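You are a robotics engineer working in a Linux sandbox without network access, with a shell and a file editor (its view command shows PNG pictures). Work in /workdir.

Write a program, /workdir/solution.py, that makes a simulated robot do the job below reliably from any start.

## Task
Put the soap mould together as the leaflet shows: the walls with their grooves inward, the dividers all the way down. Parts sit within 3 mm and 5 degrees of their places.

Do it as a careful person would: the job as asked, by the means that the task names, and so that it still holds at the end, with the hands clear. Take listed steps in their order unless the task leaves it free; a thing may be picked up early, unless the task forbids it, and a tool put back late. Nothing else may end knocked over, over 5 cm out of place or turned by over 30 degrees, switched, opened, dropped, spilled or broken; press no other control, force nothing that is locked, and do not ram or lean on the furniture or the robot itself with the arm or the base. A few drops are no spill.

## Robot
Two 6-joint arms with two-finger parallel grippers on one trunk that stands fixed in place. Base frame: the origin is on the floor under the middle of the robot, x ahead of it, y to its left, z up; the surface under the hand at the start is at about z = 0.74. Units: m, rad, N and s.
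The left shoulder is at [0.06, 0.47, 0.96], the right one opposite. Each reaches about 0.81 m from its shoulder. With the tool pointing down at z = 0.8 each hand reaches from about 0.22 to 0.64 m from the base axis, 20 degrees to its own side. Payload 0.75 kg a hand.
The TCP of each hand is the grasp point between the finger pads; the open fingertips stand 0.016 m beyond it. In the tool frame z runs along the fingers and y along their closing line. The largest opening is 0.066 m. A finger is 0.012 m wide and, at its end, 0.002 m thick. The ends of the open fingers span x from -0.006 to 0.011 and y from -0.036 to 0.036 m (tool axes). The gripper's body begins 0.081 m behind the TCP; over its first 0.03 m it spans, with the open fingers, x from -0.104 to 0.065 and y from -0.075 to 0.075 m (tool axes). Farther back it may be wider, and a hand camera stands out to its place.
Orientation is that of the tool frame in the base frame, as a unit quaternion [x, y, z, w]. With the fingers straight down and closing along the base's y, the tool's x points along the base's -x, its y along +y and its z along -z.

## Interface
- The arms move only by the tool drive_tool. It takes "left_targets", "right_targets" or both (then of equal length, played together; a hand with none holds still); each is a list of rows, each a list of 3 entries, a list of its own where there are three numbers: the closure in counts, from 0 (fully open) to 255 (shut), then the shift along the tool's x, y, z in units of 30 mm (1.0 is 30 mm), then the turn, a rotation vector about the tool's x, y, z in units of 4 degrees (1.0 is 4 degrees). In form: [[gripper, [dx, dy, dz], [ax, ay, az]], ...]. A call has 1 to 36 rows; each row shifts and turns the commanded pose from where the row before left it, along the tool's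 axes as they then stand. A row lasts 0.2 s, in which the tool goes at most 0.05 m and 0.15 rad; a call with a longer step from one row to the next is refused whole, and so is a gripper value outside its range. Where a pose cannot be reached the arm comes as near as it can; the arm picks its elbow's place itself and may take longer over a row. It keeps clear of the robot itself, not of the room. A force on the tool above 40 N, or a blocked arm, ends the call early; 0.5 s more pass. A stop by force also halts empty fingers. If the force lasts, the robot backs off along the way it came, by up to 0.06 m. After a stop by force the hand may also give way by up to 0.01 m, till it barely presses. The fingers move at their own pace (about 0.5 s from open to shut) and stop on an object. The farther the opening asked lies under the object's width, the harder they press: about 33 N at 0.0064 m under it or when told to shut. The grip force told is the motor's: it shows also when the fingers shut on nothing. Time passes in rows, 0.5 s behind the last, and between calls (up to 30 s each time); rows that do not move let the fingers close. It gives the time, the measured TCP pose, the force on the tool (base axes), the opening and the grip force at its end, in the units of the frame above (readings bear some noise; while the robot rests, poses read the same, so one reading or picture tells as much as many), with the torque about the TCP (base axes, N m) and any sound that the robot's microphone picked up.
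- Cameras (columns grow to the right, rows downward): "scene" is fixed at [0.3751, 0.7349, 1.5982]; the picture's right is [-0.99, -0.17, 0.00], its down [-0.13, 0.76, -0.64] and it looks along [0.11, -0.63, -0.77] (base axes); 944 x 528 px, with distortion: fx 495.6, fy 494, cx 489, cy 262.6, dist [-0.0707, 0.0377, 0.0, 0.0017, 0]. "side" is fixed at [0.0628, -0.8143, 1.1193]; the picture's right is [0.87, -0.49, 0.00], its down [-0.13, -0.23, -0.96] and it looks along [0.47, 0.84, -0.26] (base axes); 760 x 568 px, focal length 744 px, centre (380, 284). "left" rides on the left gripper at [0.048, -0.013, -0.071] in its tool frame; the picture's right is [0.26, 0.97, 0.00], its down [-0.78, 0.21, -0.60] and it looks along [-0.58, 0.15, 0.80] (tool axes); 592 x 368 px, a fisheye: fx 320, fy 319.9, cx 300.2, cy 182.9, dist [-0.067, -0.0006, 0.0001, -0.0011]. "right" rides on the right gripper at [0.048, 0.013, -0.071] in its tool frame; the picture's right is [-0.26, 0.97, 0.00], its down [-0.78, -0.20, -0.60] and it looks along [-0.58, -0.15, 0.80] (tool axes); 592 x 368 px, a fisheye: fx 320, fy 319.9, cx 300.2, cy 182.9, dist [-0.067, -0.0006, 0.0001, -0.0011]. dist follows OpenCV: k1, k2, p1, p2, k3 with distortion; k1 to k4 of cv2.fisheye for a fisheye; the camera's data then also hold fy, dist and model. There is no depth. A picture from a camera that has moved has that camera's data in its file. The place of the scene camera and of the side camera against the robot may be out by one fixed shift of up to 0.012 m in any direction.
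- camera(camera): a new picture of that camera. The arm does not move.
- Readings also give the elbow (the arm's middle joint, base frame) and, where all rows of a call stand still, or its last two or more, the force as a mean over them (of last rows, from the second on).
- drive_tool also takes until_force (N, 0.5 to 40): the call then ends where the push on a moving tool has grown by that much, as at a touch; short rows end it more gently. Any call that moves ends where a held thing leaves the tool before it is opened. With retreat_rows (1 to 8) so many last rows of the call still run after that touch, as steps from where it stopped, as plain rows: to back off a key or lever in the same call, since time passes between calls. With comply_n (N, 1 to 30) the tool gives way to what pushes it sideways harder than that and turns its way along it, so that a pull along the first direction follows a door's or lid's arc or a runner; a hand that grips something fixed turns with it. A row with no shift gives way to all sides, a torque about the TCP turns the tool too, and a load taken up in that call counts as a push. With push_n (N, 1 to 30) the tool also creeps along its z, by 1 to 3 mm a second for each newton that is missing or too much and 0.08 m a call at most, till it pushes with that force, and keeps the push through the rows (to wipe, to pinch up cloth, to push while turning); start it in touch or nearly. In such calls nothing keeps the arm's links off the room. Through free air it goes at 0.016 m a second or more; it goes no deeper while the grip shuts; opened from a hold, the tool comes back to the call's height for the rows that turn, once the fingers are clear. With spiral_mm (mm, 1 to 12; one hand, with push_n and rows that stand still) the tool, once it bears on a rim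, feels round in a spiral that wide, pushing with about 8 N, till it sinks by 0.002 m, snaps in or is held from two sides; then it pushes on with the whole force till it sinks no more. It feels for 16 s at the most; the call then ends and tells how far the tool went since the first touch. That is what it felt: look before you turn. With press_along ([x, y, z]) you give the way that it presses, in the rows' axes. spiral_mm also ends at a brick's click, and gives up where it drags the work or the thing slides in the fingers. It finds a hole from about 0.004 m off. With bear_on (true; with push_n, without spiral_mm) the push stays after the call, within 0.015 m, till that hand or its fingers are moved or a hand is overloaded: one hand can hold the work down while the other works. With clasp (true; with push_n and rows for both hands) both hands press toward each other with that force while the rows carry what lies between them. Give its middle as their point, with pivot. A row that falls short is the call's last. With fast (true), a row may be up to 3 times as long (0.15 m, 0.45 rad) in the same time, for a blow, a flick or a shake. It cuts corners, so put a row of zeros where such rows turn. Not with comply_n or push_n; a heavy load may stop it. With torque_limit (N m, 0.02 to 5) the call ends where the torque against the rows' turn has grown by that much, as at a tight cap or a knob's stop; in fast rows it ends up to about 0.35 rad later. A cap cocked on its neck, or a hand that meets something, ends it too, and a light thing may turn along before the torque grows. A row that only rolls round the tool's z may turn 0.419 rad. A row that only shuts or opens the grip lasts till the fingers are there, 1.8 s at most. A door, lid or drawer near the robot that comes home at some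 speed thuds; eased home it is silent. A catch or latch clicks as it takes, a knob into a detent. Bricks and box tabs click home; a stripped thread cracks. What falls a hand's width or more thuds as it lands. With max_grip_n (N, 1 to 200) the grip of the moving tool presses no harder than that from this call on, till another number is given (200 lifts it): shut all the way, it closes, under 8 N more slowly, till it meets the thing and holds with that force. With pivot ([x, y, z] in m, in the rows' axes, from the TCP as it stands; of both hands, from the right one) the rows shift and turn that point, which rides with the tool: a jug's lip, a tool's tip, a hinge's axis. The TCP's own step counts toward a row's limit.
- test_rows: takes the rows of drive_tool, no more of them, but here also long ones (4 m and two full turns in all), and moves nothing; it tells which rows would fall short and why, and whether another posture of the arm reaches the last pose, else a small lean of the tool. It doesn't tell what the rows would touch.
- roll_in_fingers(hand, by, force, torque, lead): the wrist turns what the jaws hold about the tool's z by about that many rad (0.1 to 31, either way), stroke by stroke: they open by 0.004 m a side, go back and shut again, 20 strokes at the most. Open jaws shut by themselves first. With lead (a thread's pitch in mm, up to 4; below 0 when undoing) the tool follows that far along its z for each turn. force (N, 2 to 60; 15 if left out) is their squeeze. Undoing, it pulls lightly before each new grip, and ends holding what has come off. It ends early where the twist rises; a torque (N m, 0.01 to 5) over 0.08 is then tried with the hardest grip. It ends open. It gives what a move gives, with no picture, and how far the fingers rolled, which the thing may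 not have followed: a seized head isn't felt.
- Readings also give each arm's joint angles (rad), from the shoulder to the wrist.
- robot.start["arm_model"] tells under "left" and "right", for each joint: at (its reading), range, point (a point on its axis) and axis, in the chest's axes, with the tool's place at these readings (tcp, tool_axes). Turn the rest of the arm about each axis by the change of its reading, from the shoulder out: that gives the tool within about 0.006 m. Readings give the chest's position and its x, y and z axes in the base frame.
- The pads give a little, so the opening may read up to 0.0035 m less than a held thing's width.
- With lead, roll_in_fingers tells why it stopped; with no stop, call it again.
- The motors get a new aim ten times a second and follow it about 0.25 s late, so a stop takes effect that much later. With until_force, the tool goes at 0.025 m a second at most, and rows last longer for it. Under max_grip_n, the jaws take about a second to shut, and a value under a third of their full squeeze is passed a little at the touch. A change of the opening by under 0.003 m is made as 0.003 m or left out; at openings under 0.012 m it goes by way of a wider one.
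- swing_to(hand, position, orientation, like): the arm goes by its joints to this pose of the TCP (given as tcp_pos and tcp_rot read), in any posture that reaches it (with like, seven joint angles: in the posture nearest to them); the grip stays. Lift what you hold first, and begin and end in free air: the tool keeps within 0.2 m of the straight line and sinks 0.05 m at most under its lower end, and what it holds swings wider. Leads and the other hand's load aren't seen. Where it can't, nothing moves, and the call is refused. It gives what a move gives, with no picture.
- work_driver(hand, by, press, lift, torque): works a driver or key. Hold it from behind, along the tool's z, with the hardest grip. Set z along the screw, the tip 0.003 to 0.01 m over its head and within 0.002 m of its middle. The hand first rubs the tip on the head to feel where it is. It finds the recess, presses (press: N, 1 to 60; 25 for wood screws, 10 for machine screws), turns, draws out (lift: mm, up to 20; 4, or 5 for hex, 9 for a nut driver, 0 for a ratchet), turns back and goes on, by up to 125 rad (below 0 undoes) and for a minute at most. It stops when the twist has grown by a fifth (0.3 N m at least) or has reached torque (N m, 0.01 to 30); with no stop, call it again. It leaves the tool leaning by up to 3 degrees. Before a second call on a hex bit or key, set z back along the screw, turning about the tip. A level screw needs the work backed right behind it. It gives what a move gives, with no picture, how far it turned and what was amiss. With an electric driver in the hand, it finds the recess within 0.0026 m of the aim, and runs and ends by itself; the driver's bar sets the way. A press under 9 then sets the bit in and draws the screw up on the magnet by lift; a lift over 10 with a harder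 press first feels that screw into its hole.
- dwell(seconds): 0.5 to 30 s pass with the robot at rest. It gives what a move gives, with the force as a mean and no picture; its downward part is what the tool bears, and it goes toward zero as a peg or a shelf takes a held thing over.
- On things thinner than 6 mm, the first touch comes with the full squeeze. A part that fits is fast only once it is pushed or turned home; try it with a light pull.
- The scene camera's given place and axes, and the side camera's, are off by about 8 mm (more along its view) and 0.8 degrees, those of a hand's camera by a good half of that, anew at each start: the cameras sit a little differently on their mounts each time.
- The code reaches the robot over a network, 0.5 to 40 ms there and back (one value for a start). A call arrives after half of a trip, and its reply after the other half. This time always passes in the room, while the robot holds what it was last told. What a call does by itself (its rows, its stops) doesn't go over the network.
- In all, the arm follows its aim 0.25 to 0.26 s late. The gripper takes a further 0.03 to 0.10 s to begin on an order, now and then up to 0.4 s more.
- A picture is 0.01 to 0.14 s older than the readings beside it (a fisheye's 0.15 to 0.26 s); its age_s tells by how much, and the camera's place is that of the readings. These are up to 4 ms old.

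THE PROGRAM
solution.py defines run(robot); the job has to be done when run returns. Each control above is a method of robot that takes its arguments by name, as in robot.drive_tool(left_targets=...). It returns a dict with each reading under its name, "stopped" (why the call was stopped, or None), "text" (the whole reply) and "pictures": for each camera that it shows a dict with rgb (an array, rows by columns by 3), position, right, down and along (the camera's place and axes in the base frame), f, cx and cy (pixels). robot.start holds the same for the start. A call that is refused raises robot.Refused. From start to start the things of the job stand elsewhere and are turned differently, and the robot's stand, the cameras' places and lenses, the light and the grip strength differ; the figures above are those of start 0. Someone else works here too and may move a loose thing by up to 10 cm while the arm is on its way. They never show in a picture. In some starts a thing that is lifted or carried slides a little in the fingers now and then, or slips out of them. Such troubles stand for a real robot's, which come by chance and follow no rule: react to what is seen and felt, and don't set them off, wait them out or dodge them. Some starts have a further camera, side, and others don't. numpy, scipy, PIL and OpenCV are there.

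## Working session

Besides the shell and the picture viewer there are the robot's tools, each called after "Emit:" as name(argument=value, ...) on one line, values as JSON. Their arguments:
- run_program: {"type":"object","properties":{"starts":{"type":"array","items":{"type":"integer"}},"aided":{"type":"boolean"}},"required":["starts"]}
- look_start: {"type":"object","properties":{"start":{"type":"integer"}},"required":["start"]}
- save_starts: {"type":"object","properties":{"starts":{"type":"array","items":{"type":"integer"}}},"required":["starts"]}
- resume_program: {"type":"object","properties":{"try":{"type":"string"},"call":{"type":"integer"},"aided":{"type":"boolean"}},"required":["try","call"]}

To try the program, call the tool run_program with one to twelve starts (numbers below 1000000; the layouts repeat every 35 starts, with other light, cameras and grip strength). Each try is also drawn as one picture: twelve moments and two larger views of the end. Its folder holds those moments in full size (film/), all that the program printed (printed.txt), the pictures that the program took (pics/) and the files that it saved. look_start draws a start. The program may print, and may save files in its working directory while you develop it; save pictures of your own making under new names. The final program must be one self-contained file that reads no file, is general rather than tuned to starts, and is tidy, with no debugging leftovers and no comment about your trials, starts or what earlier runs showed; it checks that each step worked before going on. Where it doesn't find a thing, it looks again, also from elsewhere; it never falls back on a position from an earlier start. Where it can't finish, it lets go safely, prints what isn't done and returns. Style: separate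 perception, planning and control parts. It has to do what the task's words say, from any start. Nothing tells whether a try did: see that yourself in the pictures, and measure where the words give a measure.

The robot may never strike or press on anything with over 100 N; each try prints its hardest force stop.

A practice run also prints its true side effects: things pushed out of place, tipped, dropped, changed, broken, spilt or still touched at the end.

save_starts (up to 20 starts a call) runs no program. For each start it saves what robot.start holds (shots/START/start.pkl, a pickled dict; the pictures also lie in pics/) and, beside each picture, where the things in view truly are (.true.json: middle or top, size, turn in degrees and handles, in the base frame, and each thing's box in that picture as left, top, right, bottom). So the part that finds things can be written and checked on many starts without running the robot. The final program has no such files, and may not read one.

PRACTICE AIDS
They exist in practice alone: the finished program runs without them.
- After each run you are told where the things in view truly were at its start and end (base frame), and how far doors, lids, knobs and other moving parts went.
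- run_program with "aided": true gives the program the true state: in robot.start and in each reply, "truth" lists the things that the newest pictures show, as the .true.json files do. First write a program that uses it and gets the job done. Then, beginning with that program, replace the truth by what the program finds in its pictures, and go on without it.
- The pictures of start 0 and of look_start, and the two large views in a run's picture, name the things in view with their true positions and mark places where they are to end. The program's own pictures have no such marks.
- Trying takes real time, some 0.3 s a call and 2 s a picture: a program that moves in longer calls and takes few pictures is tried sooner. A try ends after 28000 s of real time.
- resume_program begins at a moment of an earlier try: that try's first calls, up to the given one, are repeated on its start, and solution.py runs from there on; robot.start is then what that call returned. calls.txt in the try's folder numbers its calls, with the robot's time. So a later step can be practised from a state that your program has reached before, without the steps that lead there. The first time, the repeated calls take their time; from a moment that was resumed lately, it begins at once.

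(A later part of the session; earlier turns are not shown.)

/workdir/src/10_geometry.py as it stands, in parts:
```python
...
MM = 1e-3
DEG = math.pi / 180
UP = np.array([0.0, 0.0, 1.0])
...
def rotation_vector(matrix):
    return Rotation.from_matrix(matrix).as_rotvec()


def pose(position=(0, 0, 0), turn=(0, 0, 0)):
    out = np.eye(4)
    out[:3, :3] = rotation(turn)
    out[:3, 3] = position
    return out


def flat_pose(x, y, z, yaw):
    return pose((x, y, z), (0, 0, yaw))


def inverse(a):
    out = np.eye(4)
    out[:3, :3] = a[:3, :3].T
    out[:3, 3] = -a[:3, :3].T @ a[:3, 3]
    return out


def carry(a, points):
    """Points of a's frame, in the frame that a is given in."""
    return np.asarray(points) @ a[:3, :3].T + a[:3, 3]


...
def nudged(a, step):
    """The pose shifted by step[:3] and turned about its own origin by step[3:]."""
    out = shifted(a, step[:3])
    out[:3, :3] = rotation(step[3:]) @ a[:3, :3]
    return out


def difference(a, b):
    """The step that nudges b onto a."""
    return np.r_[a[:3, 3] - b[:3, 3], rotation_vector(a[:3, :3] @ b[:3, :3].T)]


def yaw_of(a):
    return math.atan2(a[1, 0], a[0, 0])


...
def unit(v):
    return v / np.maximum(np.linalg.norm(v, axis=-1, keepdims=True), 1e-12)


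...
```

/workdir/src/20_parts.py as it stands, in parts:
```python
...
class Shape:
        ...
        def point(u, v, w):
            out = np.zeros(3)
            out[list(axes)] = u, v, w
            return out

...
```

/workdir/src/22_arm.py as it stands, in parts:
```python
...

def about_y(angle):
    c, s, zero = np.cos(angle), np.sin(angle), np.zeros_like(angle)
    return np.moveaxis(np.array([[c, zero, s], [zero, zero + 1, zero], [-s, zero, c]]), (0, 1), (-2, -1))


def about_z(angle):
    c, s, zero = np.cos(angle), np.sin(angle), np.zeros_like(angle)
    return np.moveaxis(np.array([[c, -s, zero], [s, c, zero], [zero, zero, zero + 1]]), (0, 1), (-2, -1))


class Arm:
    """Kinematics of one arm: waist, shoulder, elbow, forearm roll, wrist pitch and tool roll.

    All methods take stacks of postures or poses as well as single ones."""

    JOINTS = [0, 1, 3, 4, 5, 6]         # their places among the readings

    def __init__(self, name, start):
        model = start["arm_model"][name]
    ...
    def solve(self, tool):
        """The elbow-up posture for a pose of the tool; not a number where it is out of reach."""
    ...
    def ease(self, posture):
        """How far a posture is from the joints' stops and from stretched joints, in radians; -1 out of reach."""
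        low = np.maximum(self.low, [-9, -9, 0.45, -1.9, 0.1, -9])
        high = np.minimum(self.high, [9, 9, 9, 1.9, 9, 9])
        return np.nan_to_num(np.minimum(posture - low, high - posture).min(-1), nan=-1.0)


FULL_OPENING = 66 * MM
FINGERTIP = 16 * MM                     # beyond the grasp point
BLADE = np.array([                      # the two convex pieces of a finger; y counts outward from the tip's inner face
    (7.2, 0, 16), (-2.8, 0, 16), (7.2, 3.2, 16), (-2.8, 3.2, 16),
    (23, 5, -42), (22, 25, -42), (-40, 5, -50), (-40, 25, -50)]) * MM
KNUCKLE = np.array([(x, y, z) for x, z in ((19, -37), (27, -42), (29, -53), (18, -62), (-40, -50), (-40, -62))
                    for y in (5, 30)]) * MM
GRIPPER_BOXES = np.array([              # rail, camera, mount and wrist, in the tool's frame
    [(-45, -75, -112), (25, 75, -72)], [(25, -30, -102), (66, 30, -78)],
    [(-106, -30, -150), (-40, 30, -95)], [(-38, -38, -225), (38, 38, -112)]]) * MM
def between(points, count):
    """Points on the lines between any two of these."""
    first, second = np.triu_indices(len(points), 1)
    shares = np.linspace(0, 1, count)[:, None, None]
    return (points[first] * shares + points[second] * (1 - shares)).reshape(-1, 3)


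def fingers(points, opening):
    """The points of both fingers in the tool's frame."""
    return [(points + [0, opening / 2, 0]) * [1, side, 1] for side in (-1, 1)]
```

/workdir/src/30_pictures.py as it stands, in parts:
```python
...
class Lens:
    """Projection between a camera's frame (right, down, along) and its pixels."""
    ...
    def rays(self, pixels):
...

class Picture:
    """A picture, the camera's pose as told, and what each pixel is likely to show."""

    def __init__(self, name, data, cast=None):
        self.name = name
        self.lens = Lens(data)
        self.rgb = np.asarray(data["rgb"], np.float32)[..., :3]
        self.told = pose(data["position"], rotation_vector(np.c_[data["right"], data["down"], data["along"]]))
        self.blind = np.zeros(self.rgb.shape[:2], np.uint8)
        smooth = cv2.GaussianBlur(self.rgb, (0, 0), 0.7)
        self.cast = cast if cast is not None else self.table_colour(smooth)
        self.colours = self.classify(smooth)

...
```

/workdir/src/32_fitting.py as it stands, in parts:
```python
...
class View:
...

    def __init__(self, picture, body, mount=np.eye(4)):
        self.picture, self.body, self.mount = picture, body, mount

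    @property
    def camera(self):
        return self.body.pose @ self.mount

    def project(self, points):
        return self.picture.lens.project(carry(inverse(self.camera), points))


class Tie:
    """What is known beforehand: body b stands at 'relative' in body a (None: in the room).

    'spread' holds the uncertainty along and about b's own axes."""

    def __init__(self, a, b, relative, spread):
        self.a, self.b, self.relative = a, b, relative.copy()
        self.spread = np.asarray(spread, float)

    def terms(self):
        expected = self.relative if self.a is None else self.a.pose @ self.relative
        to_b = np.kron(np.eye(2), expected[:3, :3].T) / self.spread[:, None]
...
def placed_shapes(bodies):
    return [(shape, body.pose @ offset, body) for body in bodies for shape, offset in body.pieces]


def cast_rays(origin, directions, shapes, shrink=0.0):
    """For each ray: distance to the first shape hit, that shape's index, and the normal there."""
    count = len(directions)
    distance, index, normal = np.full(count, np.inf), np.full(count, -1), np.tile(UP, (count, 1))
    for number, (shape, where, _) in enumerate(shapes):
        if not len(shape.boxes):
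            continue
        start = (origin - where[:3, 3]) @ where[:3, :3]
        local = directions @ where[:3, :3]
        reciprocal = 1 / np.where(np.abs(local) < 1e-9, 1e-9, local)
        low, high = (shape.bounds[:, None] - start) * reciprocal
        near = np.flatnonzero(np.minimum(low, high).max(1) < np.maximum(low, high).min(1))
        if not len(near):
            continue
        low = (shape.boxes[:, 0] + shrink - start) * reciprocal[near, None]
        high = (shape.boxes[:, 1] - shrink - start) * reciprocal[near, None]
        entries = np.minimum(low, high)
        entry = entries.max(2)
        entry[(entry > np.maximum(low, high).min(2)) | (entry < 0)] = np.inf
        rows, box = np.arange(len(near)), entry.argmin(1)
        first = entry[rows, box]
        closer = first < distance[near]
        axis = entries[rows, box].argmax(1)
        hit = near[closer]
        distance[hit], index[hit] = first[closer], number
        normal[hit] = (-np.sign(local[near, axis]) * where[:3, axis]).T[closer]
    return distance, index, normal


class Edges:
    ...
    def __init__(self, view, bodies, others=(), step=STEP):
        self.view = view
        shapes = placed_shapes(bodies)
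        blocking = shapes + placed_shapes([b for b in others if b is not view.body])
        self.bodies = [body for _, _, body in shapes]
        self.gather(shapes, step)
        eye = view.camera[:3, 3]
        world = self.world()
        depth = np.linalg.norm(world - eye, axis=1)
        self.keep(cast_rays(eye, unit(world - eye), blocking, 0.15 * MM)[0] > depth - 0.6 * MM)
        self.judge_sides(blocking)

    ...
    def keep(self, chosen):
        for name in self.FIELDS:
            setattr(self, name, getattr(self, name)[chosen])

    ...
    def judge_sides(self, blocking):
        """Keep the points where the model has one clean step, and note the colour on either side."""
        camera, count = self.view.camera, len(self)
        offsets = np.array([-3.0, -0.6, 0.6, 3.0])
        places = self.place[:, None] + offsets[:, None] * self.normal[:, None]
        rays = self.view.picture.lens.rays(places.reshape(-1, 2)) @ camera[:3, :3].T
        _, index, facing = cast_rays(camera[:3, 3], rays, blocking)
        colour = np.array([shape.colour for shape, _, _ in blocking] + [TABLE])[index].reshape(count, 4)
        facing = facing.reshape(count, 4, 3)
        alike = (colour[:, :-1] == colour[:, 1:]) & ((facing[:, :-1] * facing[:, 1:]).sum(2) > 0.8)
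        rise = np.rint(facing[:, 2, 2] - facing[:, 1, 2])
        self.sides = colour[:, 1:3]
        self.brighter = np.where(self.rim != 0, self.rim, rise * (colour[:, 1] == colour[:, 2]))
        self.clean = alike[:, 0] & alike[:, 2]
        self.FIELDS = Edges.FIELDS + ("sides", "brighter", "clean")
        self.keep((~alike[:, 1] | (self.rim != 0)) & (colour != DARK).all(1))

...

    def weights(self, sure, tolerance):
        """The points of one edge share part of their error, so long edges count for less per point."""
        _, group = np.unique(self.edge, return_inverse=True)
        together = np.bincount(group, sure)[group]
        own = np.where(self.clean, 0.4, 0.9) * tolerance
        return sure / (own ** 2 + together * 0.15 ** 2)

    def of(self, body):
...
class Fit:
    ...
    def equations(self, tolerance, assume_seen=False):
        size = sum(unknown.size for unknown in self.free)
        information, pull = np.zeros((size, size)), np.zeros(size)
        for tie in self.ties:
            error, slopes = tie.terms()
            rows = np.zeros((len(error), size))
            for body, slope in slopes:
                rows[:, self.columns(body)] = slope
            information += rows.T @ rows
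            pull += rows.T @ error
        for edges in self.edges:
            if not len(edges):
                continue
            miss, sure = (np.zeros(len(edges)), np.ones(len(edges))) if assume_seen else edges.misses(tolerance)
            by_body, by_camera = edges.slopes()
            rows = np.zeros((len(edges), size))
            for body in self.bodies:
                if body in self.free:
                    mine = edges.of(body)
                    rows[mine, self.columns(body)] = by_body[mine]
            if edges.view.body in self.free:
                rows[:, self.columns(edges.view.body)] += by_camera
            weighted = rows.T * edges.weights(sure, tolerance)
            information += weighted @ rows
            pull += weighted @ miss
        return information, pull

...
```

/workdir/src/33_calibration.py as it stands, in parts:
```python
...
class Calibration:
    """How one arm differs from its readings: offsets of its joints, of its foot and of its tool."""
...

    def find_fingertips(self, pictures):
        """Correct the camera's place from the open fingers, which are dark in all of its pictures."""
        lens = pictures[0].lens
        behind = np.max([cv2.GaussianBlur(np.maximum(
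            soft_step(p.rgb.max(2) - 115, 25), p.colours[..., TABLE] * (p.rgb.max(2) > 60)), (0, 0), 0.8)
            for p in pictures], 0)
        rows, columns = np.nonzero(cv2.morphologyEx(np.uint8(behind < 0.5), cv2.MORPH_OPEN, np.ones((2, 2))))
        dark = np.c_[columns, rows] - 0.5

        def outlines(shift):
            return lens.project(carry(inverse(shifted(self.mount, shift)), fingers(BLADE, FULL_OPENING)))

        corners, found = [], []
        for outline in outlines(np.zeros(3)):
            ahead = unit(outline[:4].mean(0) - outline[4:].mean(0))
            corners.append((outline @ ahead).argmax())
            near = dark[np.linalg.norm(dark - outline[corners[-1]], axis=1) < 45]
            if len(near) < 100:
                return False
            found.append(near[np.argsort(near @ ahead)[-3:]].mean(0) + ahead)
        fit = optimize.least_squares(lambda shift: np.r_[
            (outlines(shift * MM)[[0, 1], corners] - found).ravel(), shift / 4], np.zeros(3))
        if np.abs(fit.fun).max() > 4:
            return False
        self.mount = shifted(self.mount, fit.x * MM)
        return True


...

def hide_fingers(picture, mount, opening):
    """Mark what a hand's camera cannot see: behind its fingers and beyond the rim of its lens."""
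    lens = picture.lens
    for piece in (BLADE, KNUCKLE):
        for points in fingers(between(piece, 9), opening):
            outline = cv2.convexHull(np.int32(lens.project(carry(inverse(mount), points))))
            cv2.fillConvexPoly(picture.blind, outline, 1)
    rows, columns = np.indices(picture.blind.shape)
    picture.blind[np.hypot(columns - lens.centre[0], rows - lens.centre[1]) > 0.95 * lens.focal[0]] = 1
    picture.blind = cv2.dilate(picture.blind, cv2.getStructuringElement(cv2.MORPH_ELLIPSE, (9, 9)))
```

```bash
cd /workdir; cat > src/24_mould.py <<'E'
# ============================================================================
# Models: the finished mould, in the leaflet's order
# ============================================================================

class Place:
    """Where a part belongs on the base. 'entry' is how far above its seat it starts to engage."""

    def __init__(self, shape, x, y, yaw, entry):
        self.shape, self.entry = shape, entry
        turns = (0,) if shape.colour == WALL else (0, math.pi)
        self.seats = np.array([flat_pose(x, y, BASE_TOP, yaw + turn) for turn in turns])


STEPS = [
    [Place(SIDE_WALL, 0, SIDE_Y, 0, PIN_TOP - BASE_TOP), Place(SIDE_WALL, 0, -SIDE_Y, math.pi, PIN_TOP - BASE_TOP)],
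    [Place(END_WALL, k * END_X, 0, -k * math.pi / 2, SIDE_WALL.height) for k in (1, -1)],
    [Place(LONG_DIVIDER, 0, 0, 0, END_WALL.height)],
    [Place(SHORT_DIVIDER, k * CELL, 0, math.pi / 2, SIDE_WALL.height) for k in (1, 0, -1)]]
PLACES = [place for step in STEPS for place in step]
PINS = np.array([(i * PIN_X, j * PIN_Y, PIN_TOP) for i in (-1, 1) for j in (-1, 1)])
RACK_SEATS = [(SHORT_DIVIDER if k else LONG_DIVIDER, flat_pose(x, 0, RACK_FLOOR, math.pi / 2))
              for k, x in enumerate(RACK_X)]
E
cat >> src/10_geometry.py <<'E'


def halfway(a, b, share):
    """The pose that lies this share of the way from a to b."""
    return nudged(a, share * difference(b, a))


def lattice(low, high, spacing):
    """Points that cover the faces of a box."""
    axes = [np.linspace(a, b, max(2, math.ceil((b - a) / spacing) + 1)) for a, b in zip(low, high)]
    points = np.stack(np.meshgrid(*axes), -1).reshape(-1, 3)
    return points[((points == low) | (points == high)).any(1)]
E
python3 - <<'E'
s=open('/workdir/src/10_geometry.py').read()
s=s.replace('''def carry(a, points):
    """Points of a's frame, in the frame that a is given in."""
    return np.asarray(points) @ a[:3, :3].T + a[:3, 3]
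''','''def carry(a, points):
    """Points of a's frame, in the frame that a is given in. A stack of poses gives a stack of results."""
    return np.asarray(points) @ np.swapaxes(a[..., :3, :3], -1, -2) + (a[:3, 3] if a.ndim == 2 else a[..., None, :3, 3])
''')
s=s.replace('''def flat_pose(x, y, z, yaw):
    return pose((x, y, z), (0, 0, yaw))
''','''def about_y(angle):
    c, s, zero = np.cos(angle), np.sin(angle), np.zeros_like(angle)
    return np.moveaxis(np.array([[c, zero, s], [zero, zero + 1, zero], [-s, zero, c]]), (0, 1), (-2, -1))


def about_z(angle):
    c, s, zero = np.cos(angle), np.sin(angle), np.zeros_like(angle)
    return np.moveaxis(np.array([[c, -s, zero], [s, c, zero], [zero, zero, zero + 1]]), (0, 1), (-2, -1))


def flat_pose(x, y, z, yaw):
    """An upright pose, or a stack of them."""
    x, y, z, yaw = np.broadcast_arrays(x, y, z, np.asarray(yaw, float))
    out = np.zeros(yaw.shape + (4, 4))
    out[..., :3, :3], out[..., 3] = about_z(yaw), np.stack([x, y, z, np.ones_like(yaw)], -1)
    return out
''')
s=s.replace('''def yaw_of(a):
    return math.atan2(a[1, 0], a[0, 0])''','''def yaw_of(a):
    return np.arctan2(a[..., 1, 0], a[..., 0, 0])''')
open('/workdir/src/10_geometry.py','w').write(s)
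s=open('/workdir/src/22_arm.py').read()
a=s.index('def about_y'); b=s.index('class Arm')
s=s[:a]+s[b:]
s=s.replace('''FULL_OPENING = 66 * MM
FINGERTIP = 16 * MM                     # beyond the grasp point
''','''PLATFORM_X, PLATFORM_Z = 0.16, 0.82     # front and top of the plate that carries the arms
FULL_OPENING = 66 * MM
PAD = np.array([2.2, 0, 13]) * MM       # where the fingertips grip, in the tool's frame
''')
s+='''

def pointing_down(position, yaw=0.0, tilt=0.0):
    """A pose of the tool with its pads at this position; the fingers lean by 'tilt' toward the direction 'yaw'."""
    return pose(position, (0, 0, yaw)) @ pose(turn=(0, math.pi - tilt, 0)) @ pose(-PAD)


def link_points(start, end, radius):
    """Points on a tube round a link."""
    along = unit(end - start)
    across = unit(np.cross(along, UP + [0.01, 0, 0]))
    ring = [math.cos(a) * across + math.sin(a) * np.cross(along, across) for a in np.arange(8) * math.pi / 4]
    return (np.linspace(start, end, 10)[:, None] + radius * np.array(ring)).reshape(-1, 3)


FINGER_POINTS = np.r_[np.linspace(BLADE[[0, 1, 2, 3]], BLADE[[4, 6, 5, 7]], 9).reshape(-1, 3), KNUCKLE]
GRIPPER_POINTS = [lattice(low, high, 30 * MM) for low, high in GRIPPER_BOXES]
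'''
open('/workdir/src/22_arm.py','w').write(s)

s=open('/workdir/src/33_calibration.py').read()
a=s.index('def hide_fingers')
s=s[:a].rstrip()+'\n'
s=s.replace('''    def find_fingertips''','''    def pieces(self, posture, opening):
        """Point sets that enclose the arm's links, the gripper's body and the fingers."""
        elbow, wrist, _ = self.arm.links(posture + self.offsets[:6])
        tool = self.tool(posture)
        links = [link_points(self.arm.shoulder, elbow, 0.055), link_points(elbow, wrist, 0.05)]
        blades = fingers(between(BLADE, 7), opening) + fingers(between(KNUCKLE, 5), opening)
        return links, [carry(tool, points) for points in GRIPPER_POINTS], [carry(tool, points) for points in blades]

    def find_fingertips''')
open('/workdir/src/33_calibration.py','w').write(s)

s=open('/workdir/src/32_fitting.py').read()
s=s.replace('''    def __init__(self, picture, body, mount=np.eye(4)):
        self.picture, self.body, self.mount = picture, body, mount
''','''    def __init__(self, picture, body, mount):
        self.picture, self.body, self.mount = picture, body, mount
''')
s=s.replace('''        return self.picture.lens.project(carry(inverse(self.camera), points))
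''','''        return self.picture.lens.project(carry(inverse(self.camera), points))

    def hide(self, pieces):
        """Mark as unseen what these convex point sets cover, and what lies beyond the rim of the lens."""
        lens = self.picture.lens
        rows, columns = np.indices((lens.height, lens.width))
        blind = np.uint8(np.hypot(columns - lens.centre[0], rows - lens.centre[1]) > 0.97 * lens.focal[0])
        for points in pieces:
            points = carry(inverse(self.camera), points)
            points = points[points[:, 2] > 0.3 * np.linalg.norm(points, axis=1)]
            if len(points):
                cv2.fillConvexPoly(blind, cv2.convexHull(np.int32(lens.project(points))), 1)
        self.picture.blind = cv2.dilate(blind, cv2.getStructuringElement(cv2.MORPH_ELLIPSE, (9, 9)))
''')
s=s.replace('''        blocking = shapes + placed_shapes([b for b in others if b is not view.body])''','''        blocking = shapes + placed_shapes(others)''')
s=s.replace('''        if not len(shape.boxes):
            continue
''','')
s=s.replace("        self.keep((~alike[:, 1] | (self.rim != 0)) & (colour != DARK).all(1))","        self.keep(~alike[:, 1] | (self.rim != 0))")
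s=s.replace('''    def weights(self, sure, tolerance):
        """The points of one edge share part of their error, so long edges count for less per point."""
        _, group = np.unique(self.edge, return_inverse=True)
        together = np.bincount(group, sure)[group]
        own = np.where(self.clean, 0.4, 0.9) * tolerance
        return sure / (own ** 2 + together * 0.15 ** 2)
''','''    def weights(self, sure, tolerance, scale):
        """The points of one edge share part of their error, so long edges count for less per point."""
        _, group = np.unique(self.edge, return_inverse=True)
        together = np.bincount(group, sure)[group]
        own = np.where(self.clean, 0.4, 0.9) * tolerance
        return sure / (own ** 2 + together * (0.15 ** 2 + (0.1 * MM * scale) ** 2))
''')
s=s.replace("edges.weights(sure, tolerance)","edges.weights(sure, tolerance, np.linalg.norm(by_body[:, :3], axis=1))")
open('/workdir/src/32_fitting.py','w').write(s)
E
cat > src/50_hands.py <<'E'
# ============================================================================
# Control: moving the hands
# ============================================================================

class Trouble(Exception):
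    """A step did not turn out as planned; the job looks round again and goes on from what it finds."""


class Hand:
    """One arm with its gripper and camera.

    The joints stick, so each rests short of its aim by a lag that depends on the way it last moved.
    The hand learns these lags and adds them to its aims."""

    LAGS = np.array([[-3, -36, 3, -2, -9, -5], [3, 8, 11, 3, 0, 4]]) * 1e-3     # moving down, moving up

    def __init__(self, name, start):
        self.name, self.arm = name, Arm(name, start)
        tool = pose(start[name + "_tcp_pos"], Rotation.from_quat(start[name + "_tcp_rot"]).as_rotvec())
        self.calibration = Calibration(self.arm, inverse(tool) @ camera_pose(start["pictures"][name]))
        self.read(start)
        self.aim = self.arm.solve(tool)
        self.lags = self.LAGS.copy()
        self.closure = 0
        self.load = None                # the thing that it holds
        self.correction = np.zeros(6)   # from the calibrated pose to the one last seen in a picture

    def read(self, readings):
        self.posture = self.arm.posture(readings)
        self.opening = readings[self.name + "_width"]
        self.force = np.array(readings[self.name + "_wrist_force"])

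    @property
    def tool(self):
        return nudged(self.calibration.tool(self.posture), self.correction)

    def posture_for(self, tool):
        return self.calibration.posture(nudged(tool, -self.correction))

    def line_to(self, tool, step):
        """The postures along a straight line to this pose."""
        start = self.tool
        way = difference(tool, start)
        count = max(1, math.ceil(max(np.linalg.norm(way[:3]), 0.3 * np.linalg.norm(way[3:])) / step))
        path = np.array([self.posture_for(halfway(start, tool, k / count)) for k in range(1, count + 1)])
        if np.isnan(path).any() or (path < self.arm.low).any() or (path > self.arm.high).any():
            raise Trouble(f"the {self.name} hand cannot reach along a line")
        return path

    def aims_along(self, path):
        """The aims that take the joints through these postures, after one that only takes up the lags."""
        lag, last, aims = self.aim - self.posture, self.posture, []
        self.runs = np.zeros(6)
        for posture in path:
            step = posture - last
            self.runs = np.where(step * self.runs < 0, 0, self.runs) + step
            lag = np.where(np.abs(self.runs) > 1e-3, np.where(self.runs > 0, self.lags[1], self.lags[0]), lag)
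            if not aims:
                aims.append(self.aim + 0.8 * (last + lag - self.aim))
            aims.append(np.clip(posture + lag, self.arm.low + 0.005, self.arm.high - 0.005))
            last = posture
        return aims

    def learn_lags(self):
        """After a free move: note the lag of each joint that has surely come to slide."""
        miss = self.aim - self.posture - np.where(self.runs > 0, self.lags[1], self.lags[0])
        slid = np.abs(self.runs) > 0.008 + np.maximum(miss * np.sign(self.runs), 0)
        for row, way in zip(self.lags, (self.runs < 0, self.runs > 0)):
            row += np.where(slid & way, 0.7 * miss, 0)

    def row(self, start, end):
        step = inverse(self.arm.tool(start)) @ self.arm.tool(end)
        return [self.closure, (step[:3, 3] / 0.03).tolist(), (rotation_vector(step[:3, :3]) / (4 * DEG)).tolist()]

    def rows_needed(self, start, end):
        way = difference(self.arm.tool(end), self.arm.tool(start))
        return max(1, math.ceil(max(np.linalg.norm(way[:3]) / 0.044, np.linalg.norm(way[3:]) / 0.135)))


class Motion:
    """Sends the hands' moves to the robot."""

    MOST_ROWS = 36

    def __init__(self, robot):
        self.robot = robot
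        self.hands = [Hand(name, robot.start) for name in ("left", "right")]

    def other(self, hand):
        return self.hands[hand is self.hands[0]]

    def read(self, reply):
        for hand in self.hands:
            hand.read(reply)
        return reply

    def drive(self, aims, **options):
        """Take each of these hands through its list of aims; the lists are equally long."""
        ways = {hand: [hand.aim] for hand in aims}
        for ahead in zip(*aims.values()):
            count = max(hand.rows_needed(ways[hand][-1], aim) for hand, aim in zip(aims, ahead))
            for way, aim in zip(ways.values(), ahead):
                way.extend(np.linspace(way[-1], aim, count + 1)[1:])
        for first in range(0, len(next(iter(ways.values()))) - 1, self.MOST_ROWS):
            parts = {hand: way[first:first + self.MOST_ROWS + 1] for hand, way in ways.items()}
            rows = {hand.name + "_targets": [hand.row(a, b) for a, b in zip(part, part[1:])]
                    for hand, part in parts.items()}
            reply = self.read(self.robot.drive_tool(**rows, **options))
            for hand, part in parts.items():
                hand.aim = hand.posture + hand.LAGS.mean(0) if reply["stopped"] else part[-1]
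            if reply["stopped"]:
                raise Trouble(f"a move was stopped: {reply['stopped']}")

    def follow(self, paths, free=True):
        """Move each of these hands through its postures; 'free' tells that nothing will hold them back."""
        self.drive({hand: hand.aims_along(path) for hand, path in paths.items()})
        if free:
            for hand in paths:
                hand.learn_lags()

    def straight(self, hand, tool, step=10 * MM, free=True):
        self.follow({hand: hand.line_to(tool, step)}, free)

    def set_fingers(self, hands, opening):
        """Open the fingers this far; 0 shuts them on what lies between them."""
        closure = int(round(255 * (1 - opening / FULL_OPENING)))
        if any(hand.closure != closure for hand in hands):
            for hand in hands:
                hand.closure = closure
            self.drive({hand: [hand.aim] * 3 for hand in hands})
E
python3 - <<'E'
s=open('/workdir/src/30_pictures.py').read()
s=s.replace('''class Picture:''','''def camera_pose(data):
    return pose(data["position"], rotation_vector(np.c_[data["right"], data["down"], data["along"]]))


class Picture:''')
s=s.replace('''self.told = pose(data["position"], rotation_vector(np.c_[data["right"], data["down"], data["along"]]))''','self.told = camera_pose(data)')
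open('/workdir/src/30_pictures.py','w').write(s)
E
cat > dev/rec.py <<'E'


# ---- development harness ----
import pickle as _pickle, traceback as _tb
np.set_printoptions(precision=4, suppress=True, linewidth=200)
class Rec:
    def __init__(s, robot):
        s.r=robot; s.log=[('start',{},robot.start)]; s.Refused=robot.Refused; s.start=robot.start
    def __getattr__(s,n):
        def f(**k):
            o=getattr(s.r,n)(**k); s.log.append((n,k,o)); return o
        return f
    def save(s): _pickle.dump(s.log,open('log.pkl','wb'))
E
cat > dev/x6.py <<'E'
def sweep(side):
    return [pointing_down((x,side*y,z),side*yaw*DEG,tilt*DEG) for x,y,z,yaw,tilt in ((0.30,0.30,1.06,0,12),(0.36,0.44,1.06,50,5),(0.42,0.56,1.06,-90,-5),(0.42,0.39,1.06,-90,0),(0.38,0.22,1.05,-90,12))]
def sight_pose(hand,target,azimuth,elevation,distance,roll):
    lens=LENS[hand.name]; ray=lens.rays(np.array([lens.centre[0],0.24*lens.height]))
    right=unit(np.cross([0,1,0],ray)); cam=np.c_[right,np.cross(ray,right),ray]
    look=np.array([math.cos(azimuth)*math.cos(elevation),math.sin(azimuth)*math.cos(elevation),-math.sin(elevation)]); r=unit(np.cross(UP,look))
    W=np.c_[r,np.cross(look,r),look]@about_z(roll); C=np.eye(4); C[:3,:3]=W@cam.T; C[:3,3]=target-distance*look
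    return C@inverse(hand.calibration.mount)
def run(robot):
    global LENS
    r=Rec(robot); f=open('notes.txt','w')
    try:
        LENS={h:Lens(robot.start['pictures'][h]) for h in ('left','right')}
        M=Motion(r); b=[t for t in robot.start['truth'] if 'base' in t['name']][0]; c=np.array(b['centre'])
        def go(paths):
            n=max(int(np.abs(q-h.posture).max()/0.1)+1 for h,q in paths.items())
            M.follow({h:np.linspace(h.posture,q,n+1)[1:] for h,q in paths.items()})
            for h,q in paths.items(): print(h.name,np.round(q,2),np.round((h.aim-h.posture)*1000),np.sign(h.runs),np.round(difference(h.tool,h.arm.tool(q))[:3]*1000,1),file=f)
        for k in range(5):
            go({h:h.posture_for(sweep(h.arm.side)[k]) for h in M.hands})
            for h in M.hands: r.camera(camera=h.name)
        home={h:h.posture_for(sweep(h.arm.side)[0]) for h in M.hands}
        for h in M.hands:
            go(home); s=h.arm.side; d=c-h.arm.shoulder; az=math.atan2(d[1],d[0])
            for a,e,D,roll in ((35,55,.3,0),(-30,50,.3,0),(0,62,.3,-100),):
                T=sight_pose(h,c,az+s*a*DEG,e*DEG,D,s*roll*DEG); q=h.posture_for(T); print('ease',h.arm.ease(q),T[:3,3],file=f)
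                if h.arm.ease(q)>0.05: go({h:q}); r.camera(camera=h.name)
        go(home); r.camera(camera='scene')
    finally: r.save()
E
cat src/*.py dev/rec.py dev/x6.py > solution.py; python3 -c "exec(open('solution.py').read())"
```

```text
(no output)
```

Emit:
run_program(starts=[46,48,52,59,64,68], aided=true)

```text
start 46: the program ran to its end; ended at 50 s after 31 calls; force stops 0; side effects: none; picture: runs/008_start46/film.png
truly, at the start (base frame, m): soap mould base middle [0.49, -0.053, 0.765], turned -33.0 degrees; long side wall middle [0.558, 0.156, 0.762], turned 1.0 degrees; short end wall middle [0.669, 0.306, 0.762], turned 149.0 degrees; long side wall middle [0.57, 0.203, 0.762], turned 2.0 degrees; short end wall middle [0.46, 0.46, 0.762], turned -135.0 degrees; long divider middle [0.491, -0.299, 0.768], turned 5.0 degrees; short divider middle [0.495, -0.345, 0.777], turned 5.0 degrees; short divider middle [0.499, -0.39, 0.777], turned 5.0 degrees; short divider middle [0.502, -0.436, 0.777], turned 5.0 degrees; divider rack middle [0.497, -0.367, 0.754], turned -85.0 degrees
truly, at the end (base frame, m): soap mould base middle [0.49, -0.053, 0.765], turned -33.0 degrees; long side wall middle [0.558, 0.156, 0.762], turned 1.0 degrees; short end wall middle [0.669, 0.306, 0.762], turned 149.0 degrees; long side wall middle [0.57, 0.203, 0.762], turned 2.0 degrees; short end wall middle [0.46, 0.46, 0.762], turned -135.0 degrees; long divider middle [0.491, -0.299, 0.768], turned 5.0 degrees; short divider middle [0.495, -0.345, 0.777], turned 5.0 degrees; short divider middle [0.499, -0.39, 0.777], turned 5.0 degrees; short divider middle [0.502, -0.436, 0.777], turned 5.0 degrees; divider rack middle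 [0.497, -0.367, 0.754], turned -85.0 degrees

start 48: the program ran to its end; ended at 49 s after 31 calls; force stops 0; side effects: none; picture: runs/008_start48/film.png
truly, at the start (base frame, m): soap mould base middle [0.528, 0.011, 0.765], turned -39.0 degrees; long side wall middle [0.61, 0.235, 0.762], turned -2.0 degrees; short end wall middle [0.546, 0.352, 0.762], turned 12.0 degrees; long side wall middle [0.495, 0.282, 0.762], turned 2.0 degrees; short end wall middle [0.716, 0.449, 0.762], turned -114.0 degrees; long divider middle [0.624, -0.283, 0.768], turned -23.0 degrees; short divider middle [0.606, -0.325, 0.777], turned -23.0 degrees; short divider middle [0.588, -0.368, 0.777], turned -23.0 degrees; short divider middle [0.57, -0.41, 0.777], turned -23.0 degrees; divider rack middle [0.597, -0.347, 0.754], turned -113.0 degrees
truly, at the end (base frame, m): soap mould base middle [0.528, 0.011, 0.765], turned -39.0 degrees; long side wall middle [0.61, 0.235, 0.762], turned -2.0 degrees; short end wall middle [0.546, 0.352, 0.762], turned 12.0 degrees; long side wall middle [0.495, 0.282, 0.762], turned 2.0 degrees; short end wall middle [0.716, 0.449, 0.762], turned -114.0 degrees; long divider middle [0.624, -0.283, 0.768], turned -23.0 degrees; short divider middle [0.606, -0.325, 0.777], turned -23.0 degrees; short divider middle [0.588, -0.368, 0.777], turned -23.0 degrees; short divider middle [0.57, -0.41, 0.777], turned -23.0 degrees; divider rack middle [0.597, -0.347, 0.754], turned -113.0 degrees

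start 52: the program ran to its end; ended at 46 s after 29 calls; force stops 0; side effects: none; picture: runs/008_start52/film.png
truly, at the start (base frame, m): soap mould base middle [0.525, -0.055, 0.765], turned 33.0 degrees; long side wall middle [0.683, 0.16, 0.762], turned -5.0 degrees; short end wall middle [0.471, 0.338, 0.762], turned 144.0 degrees; long side wall middle [0.354, 0.24, 0.762], turned 177.0 degrees; short end wall middle [0.64, 0.439, 0.762], turned 64.0 degrees; long divider middle [0.547, -0.271, 0.768], turned 5.0 degrees; short divider middle [0.551, -0.317, 0.777], turned 5.0 degrees; short divider middle [0.555, -0.363, 0.777], turned 5.0 degrees; short divider middle [0.559, -0.409, 0.777], turned 5.0 degrees; divider rack middle [0.553, -0.34, 0.754], turned -85.0 degrees
truly, at the end (base frame, m): soap mould base middle [0.525, -0.055, 0.765], turned 33.0 degrees; long side wall middle [0.683, 0.16, 0.762], turned -5.0 degrees; short end wall middle [0.471, 0.338, 0.762], turned 144.0 degrees; long side wall middle [0.354, 0.24, 0.762], turned 177.0 degrees; short end wall middle [0.64, 0.439, 0.762], turned 64.0 degrees; long divider middle [0.547, -0.271, 0.768], turned 5.0 degrees; short divider middle [0.551, -0.317, 0.777], turned 5.0 degrees; short divider middle [0.555, -0.363, 0.777], turned 5.0 degrees; short divider middle [0.559, -0.409, 0.777], turned 5.0 degrees; divider rack middle [0.553, -0.34, 0.754], turned -85.0 degrees

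start 59: the program ran to its end; ended at 48 s after 31 calls; force stops 0; side effects: none; picture: runs/008_start59/film.png
truly, at the start (base frame, m): soap mould base middle [0.44, 0.051, 0.765], turned -174.0 degrees; long side wall middle [0.465, -0.111, 0.762], turned 179.0 degrees; short end wall middle [0.564, 0.36, 0.762], turned 2.0 degrees; long side wall middle [0.644, 0.266, 0.762], turned 173.0 degrees; short end wall middle [0.603, 0.454, 0.762], turned 20.0 degrees; long divider middle [0.475, -0.194, 0.768], turned -21.0 degrees; short divider middle [0.459, -0.237, 0.777], turned -21.0 degrees; short divider middle [0.443, -0.28, 0.777], turned -21.0 degrees; short divider middle [0.426, -0.323, 0.777], turned -21.0 degrees; divider rack middle [0.451, -0.259, 0.754], turned -111.0 degrees
truly, at the end (base frame, m): soap mould base middle [0.44, 0.051, 0.765], turned -174.0 degrees; long side wall middle [0.465, -0.111, 0.762], turned 179.0 degrees; short end wall middle [0.564, 0.36, 0.762], turned 2.0 degrees; long side wall middle [0.644, 0.266, 0.762], turned 173.0 degrees; short end wall middle [0.603, 0.454, 0.762], turned 20.0 degrees; long divider middle [0.475, -0.194, 0.768], turned -21.0 degrees; short divider middle [0.459, -0.237, 0.777], turned -21.0 degrees; short divider middle [0.443, -0.28, 0.777], turned -21.0 degrees; short divider middle [0.426, -0.323, 0.777], turned -21.0 degrees; divider rack middle [0.451, -0.259, 0.754], turned -111.0 degrees

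start 64: the program ran to its end; ended at 49 s after 31 calls; force stops 0; side effects: none; picture: runs/008_start64/film.png
truly, at the start (base frame, m): soap mould base middle [0.445, -0.006, 0.765], turned 14.0 degrees; long side wall middle [0.526, 0.18, 0.762], turned 177.0 degrees; short end wall middle [0.51, 0.303, 0.762], turned 1.0 degrees; long side wall middle [0.526, 0.258, 0.762], turned 4.0 degrees; short end wall middle [0.389, 0.413, 0.762], turned -34.0 degrees; long divider middle [0.554, -0.209, 0.768], turned -20.0 degrees; short divider middle [0.538, -0.252, 0.777], turned -20.0 degrees; short divider middle [0.522, -0.295, 0.777], turned -20.0 degrees; short divider middle [0.506, -0.339, 0.777], turned -20.0 degrees; divider rack middle [0.53, -0.274, 0.754], turned -110.0 degrees
truly, at the end (base frame, m): soap mould base middle [0.445, -0.006, 0.765], turned 14.0 degrees; long side wall middle [0.526, 0.18, 0.762], turned 177.0 degrees; short end wall middle [0.51, 0.303, 0.762], turned 1.0 degrees; long side wall middle [0.526, 0.258, 0.762], turned 4.0 degrees; short end wall middle [0.389, 0.413, 0.762], turned -34.0 degrees; long divider middle [0.554, -0.209, 0.768], turned -20.0 degrees; short divider middle [0.538, -0.252, 0.777], turned -20.0 degrees; short divider middle [0.522, -0.295, 0.777], turned -20.0 degrees; short divider middle [0.506, -0.339, 0.777], turned -20.0 degrees; divider rack middle [0.53, -0.274, 0.754], turned -110.0 degrees

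start 68: the program ran to its end; ended at 41 s after 27 calls; force stops 0; side effects: none; picture: runs/008_start68/film.png
truly, at the start (base frame, m): soap mould base middle [0.587, -0.04, 0.765], turned 155.0 degrees; long side wall middle [0.537, 0.176, 0.762], turned -10.0 degrees; short end wall middle [0.494, 0.473, 0.762], turned 160.0 degrees; long side wall middle [0.468, 0.3, 0.762], turned -177.0 degrees; short end wall middle [0.403, 0.381, 0.762], turned -7.0 degrees; long divider middle [0.446, -0.284, 0.768], turned -22.0 degrees; short divider middle [0.429, -0.326, 0.777], turned -22.0 degrees; short divider middle [0.411, -0.369, 0.777], turned -22.0 degrees; short divider middle [0.394, -0.412, 0.777], turned -22.0 degrees; divider rack middle [0.42, -0.348, 0.754], turned -112.0 degrees
truly, at the end (base frame, m): soap mould base middle [0.587, -0.04, 0.765], turned 155.0 degrees; long side wall middle [0.537, 0.176, 0.762], turned -10.0 degrees; short end wall middle [0.494, 0.473, 0.762], turned 160.0 degrees; long side wall middle [0.468, 0.3, 0.762], turned -177.0 degrees; short end wall middle [0.403, 0.381, 0.762], turned -7.0 degrees; long divider middle [0.446, -0.284, 0.768], turned -22.0 degrees; short divider middle [0.429, -0.326, 0.777], turned -22.0 degrees; short divider middle [0.411, -0.369, 0.777], turned -22.0 degrees; short divider middle [0.394, -0.412, 0.777], turned -22.0 degrees; divider rack middle [0.42, -0.348, 0.754], turned -112.0 degrees
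```

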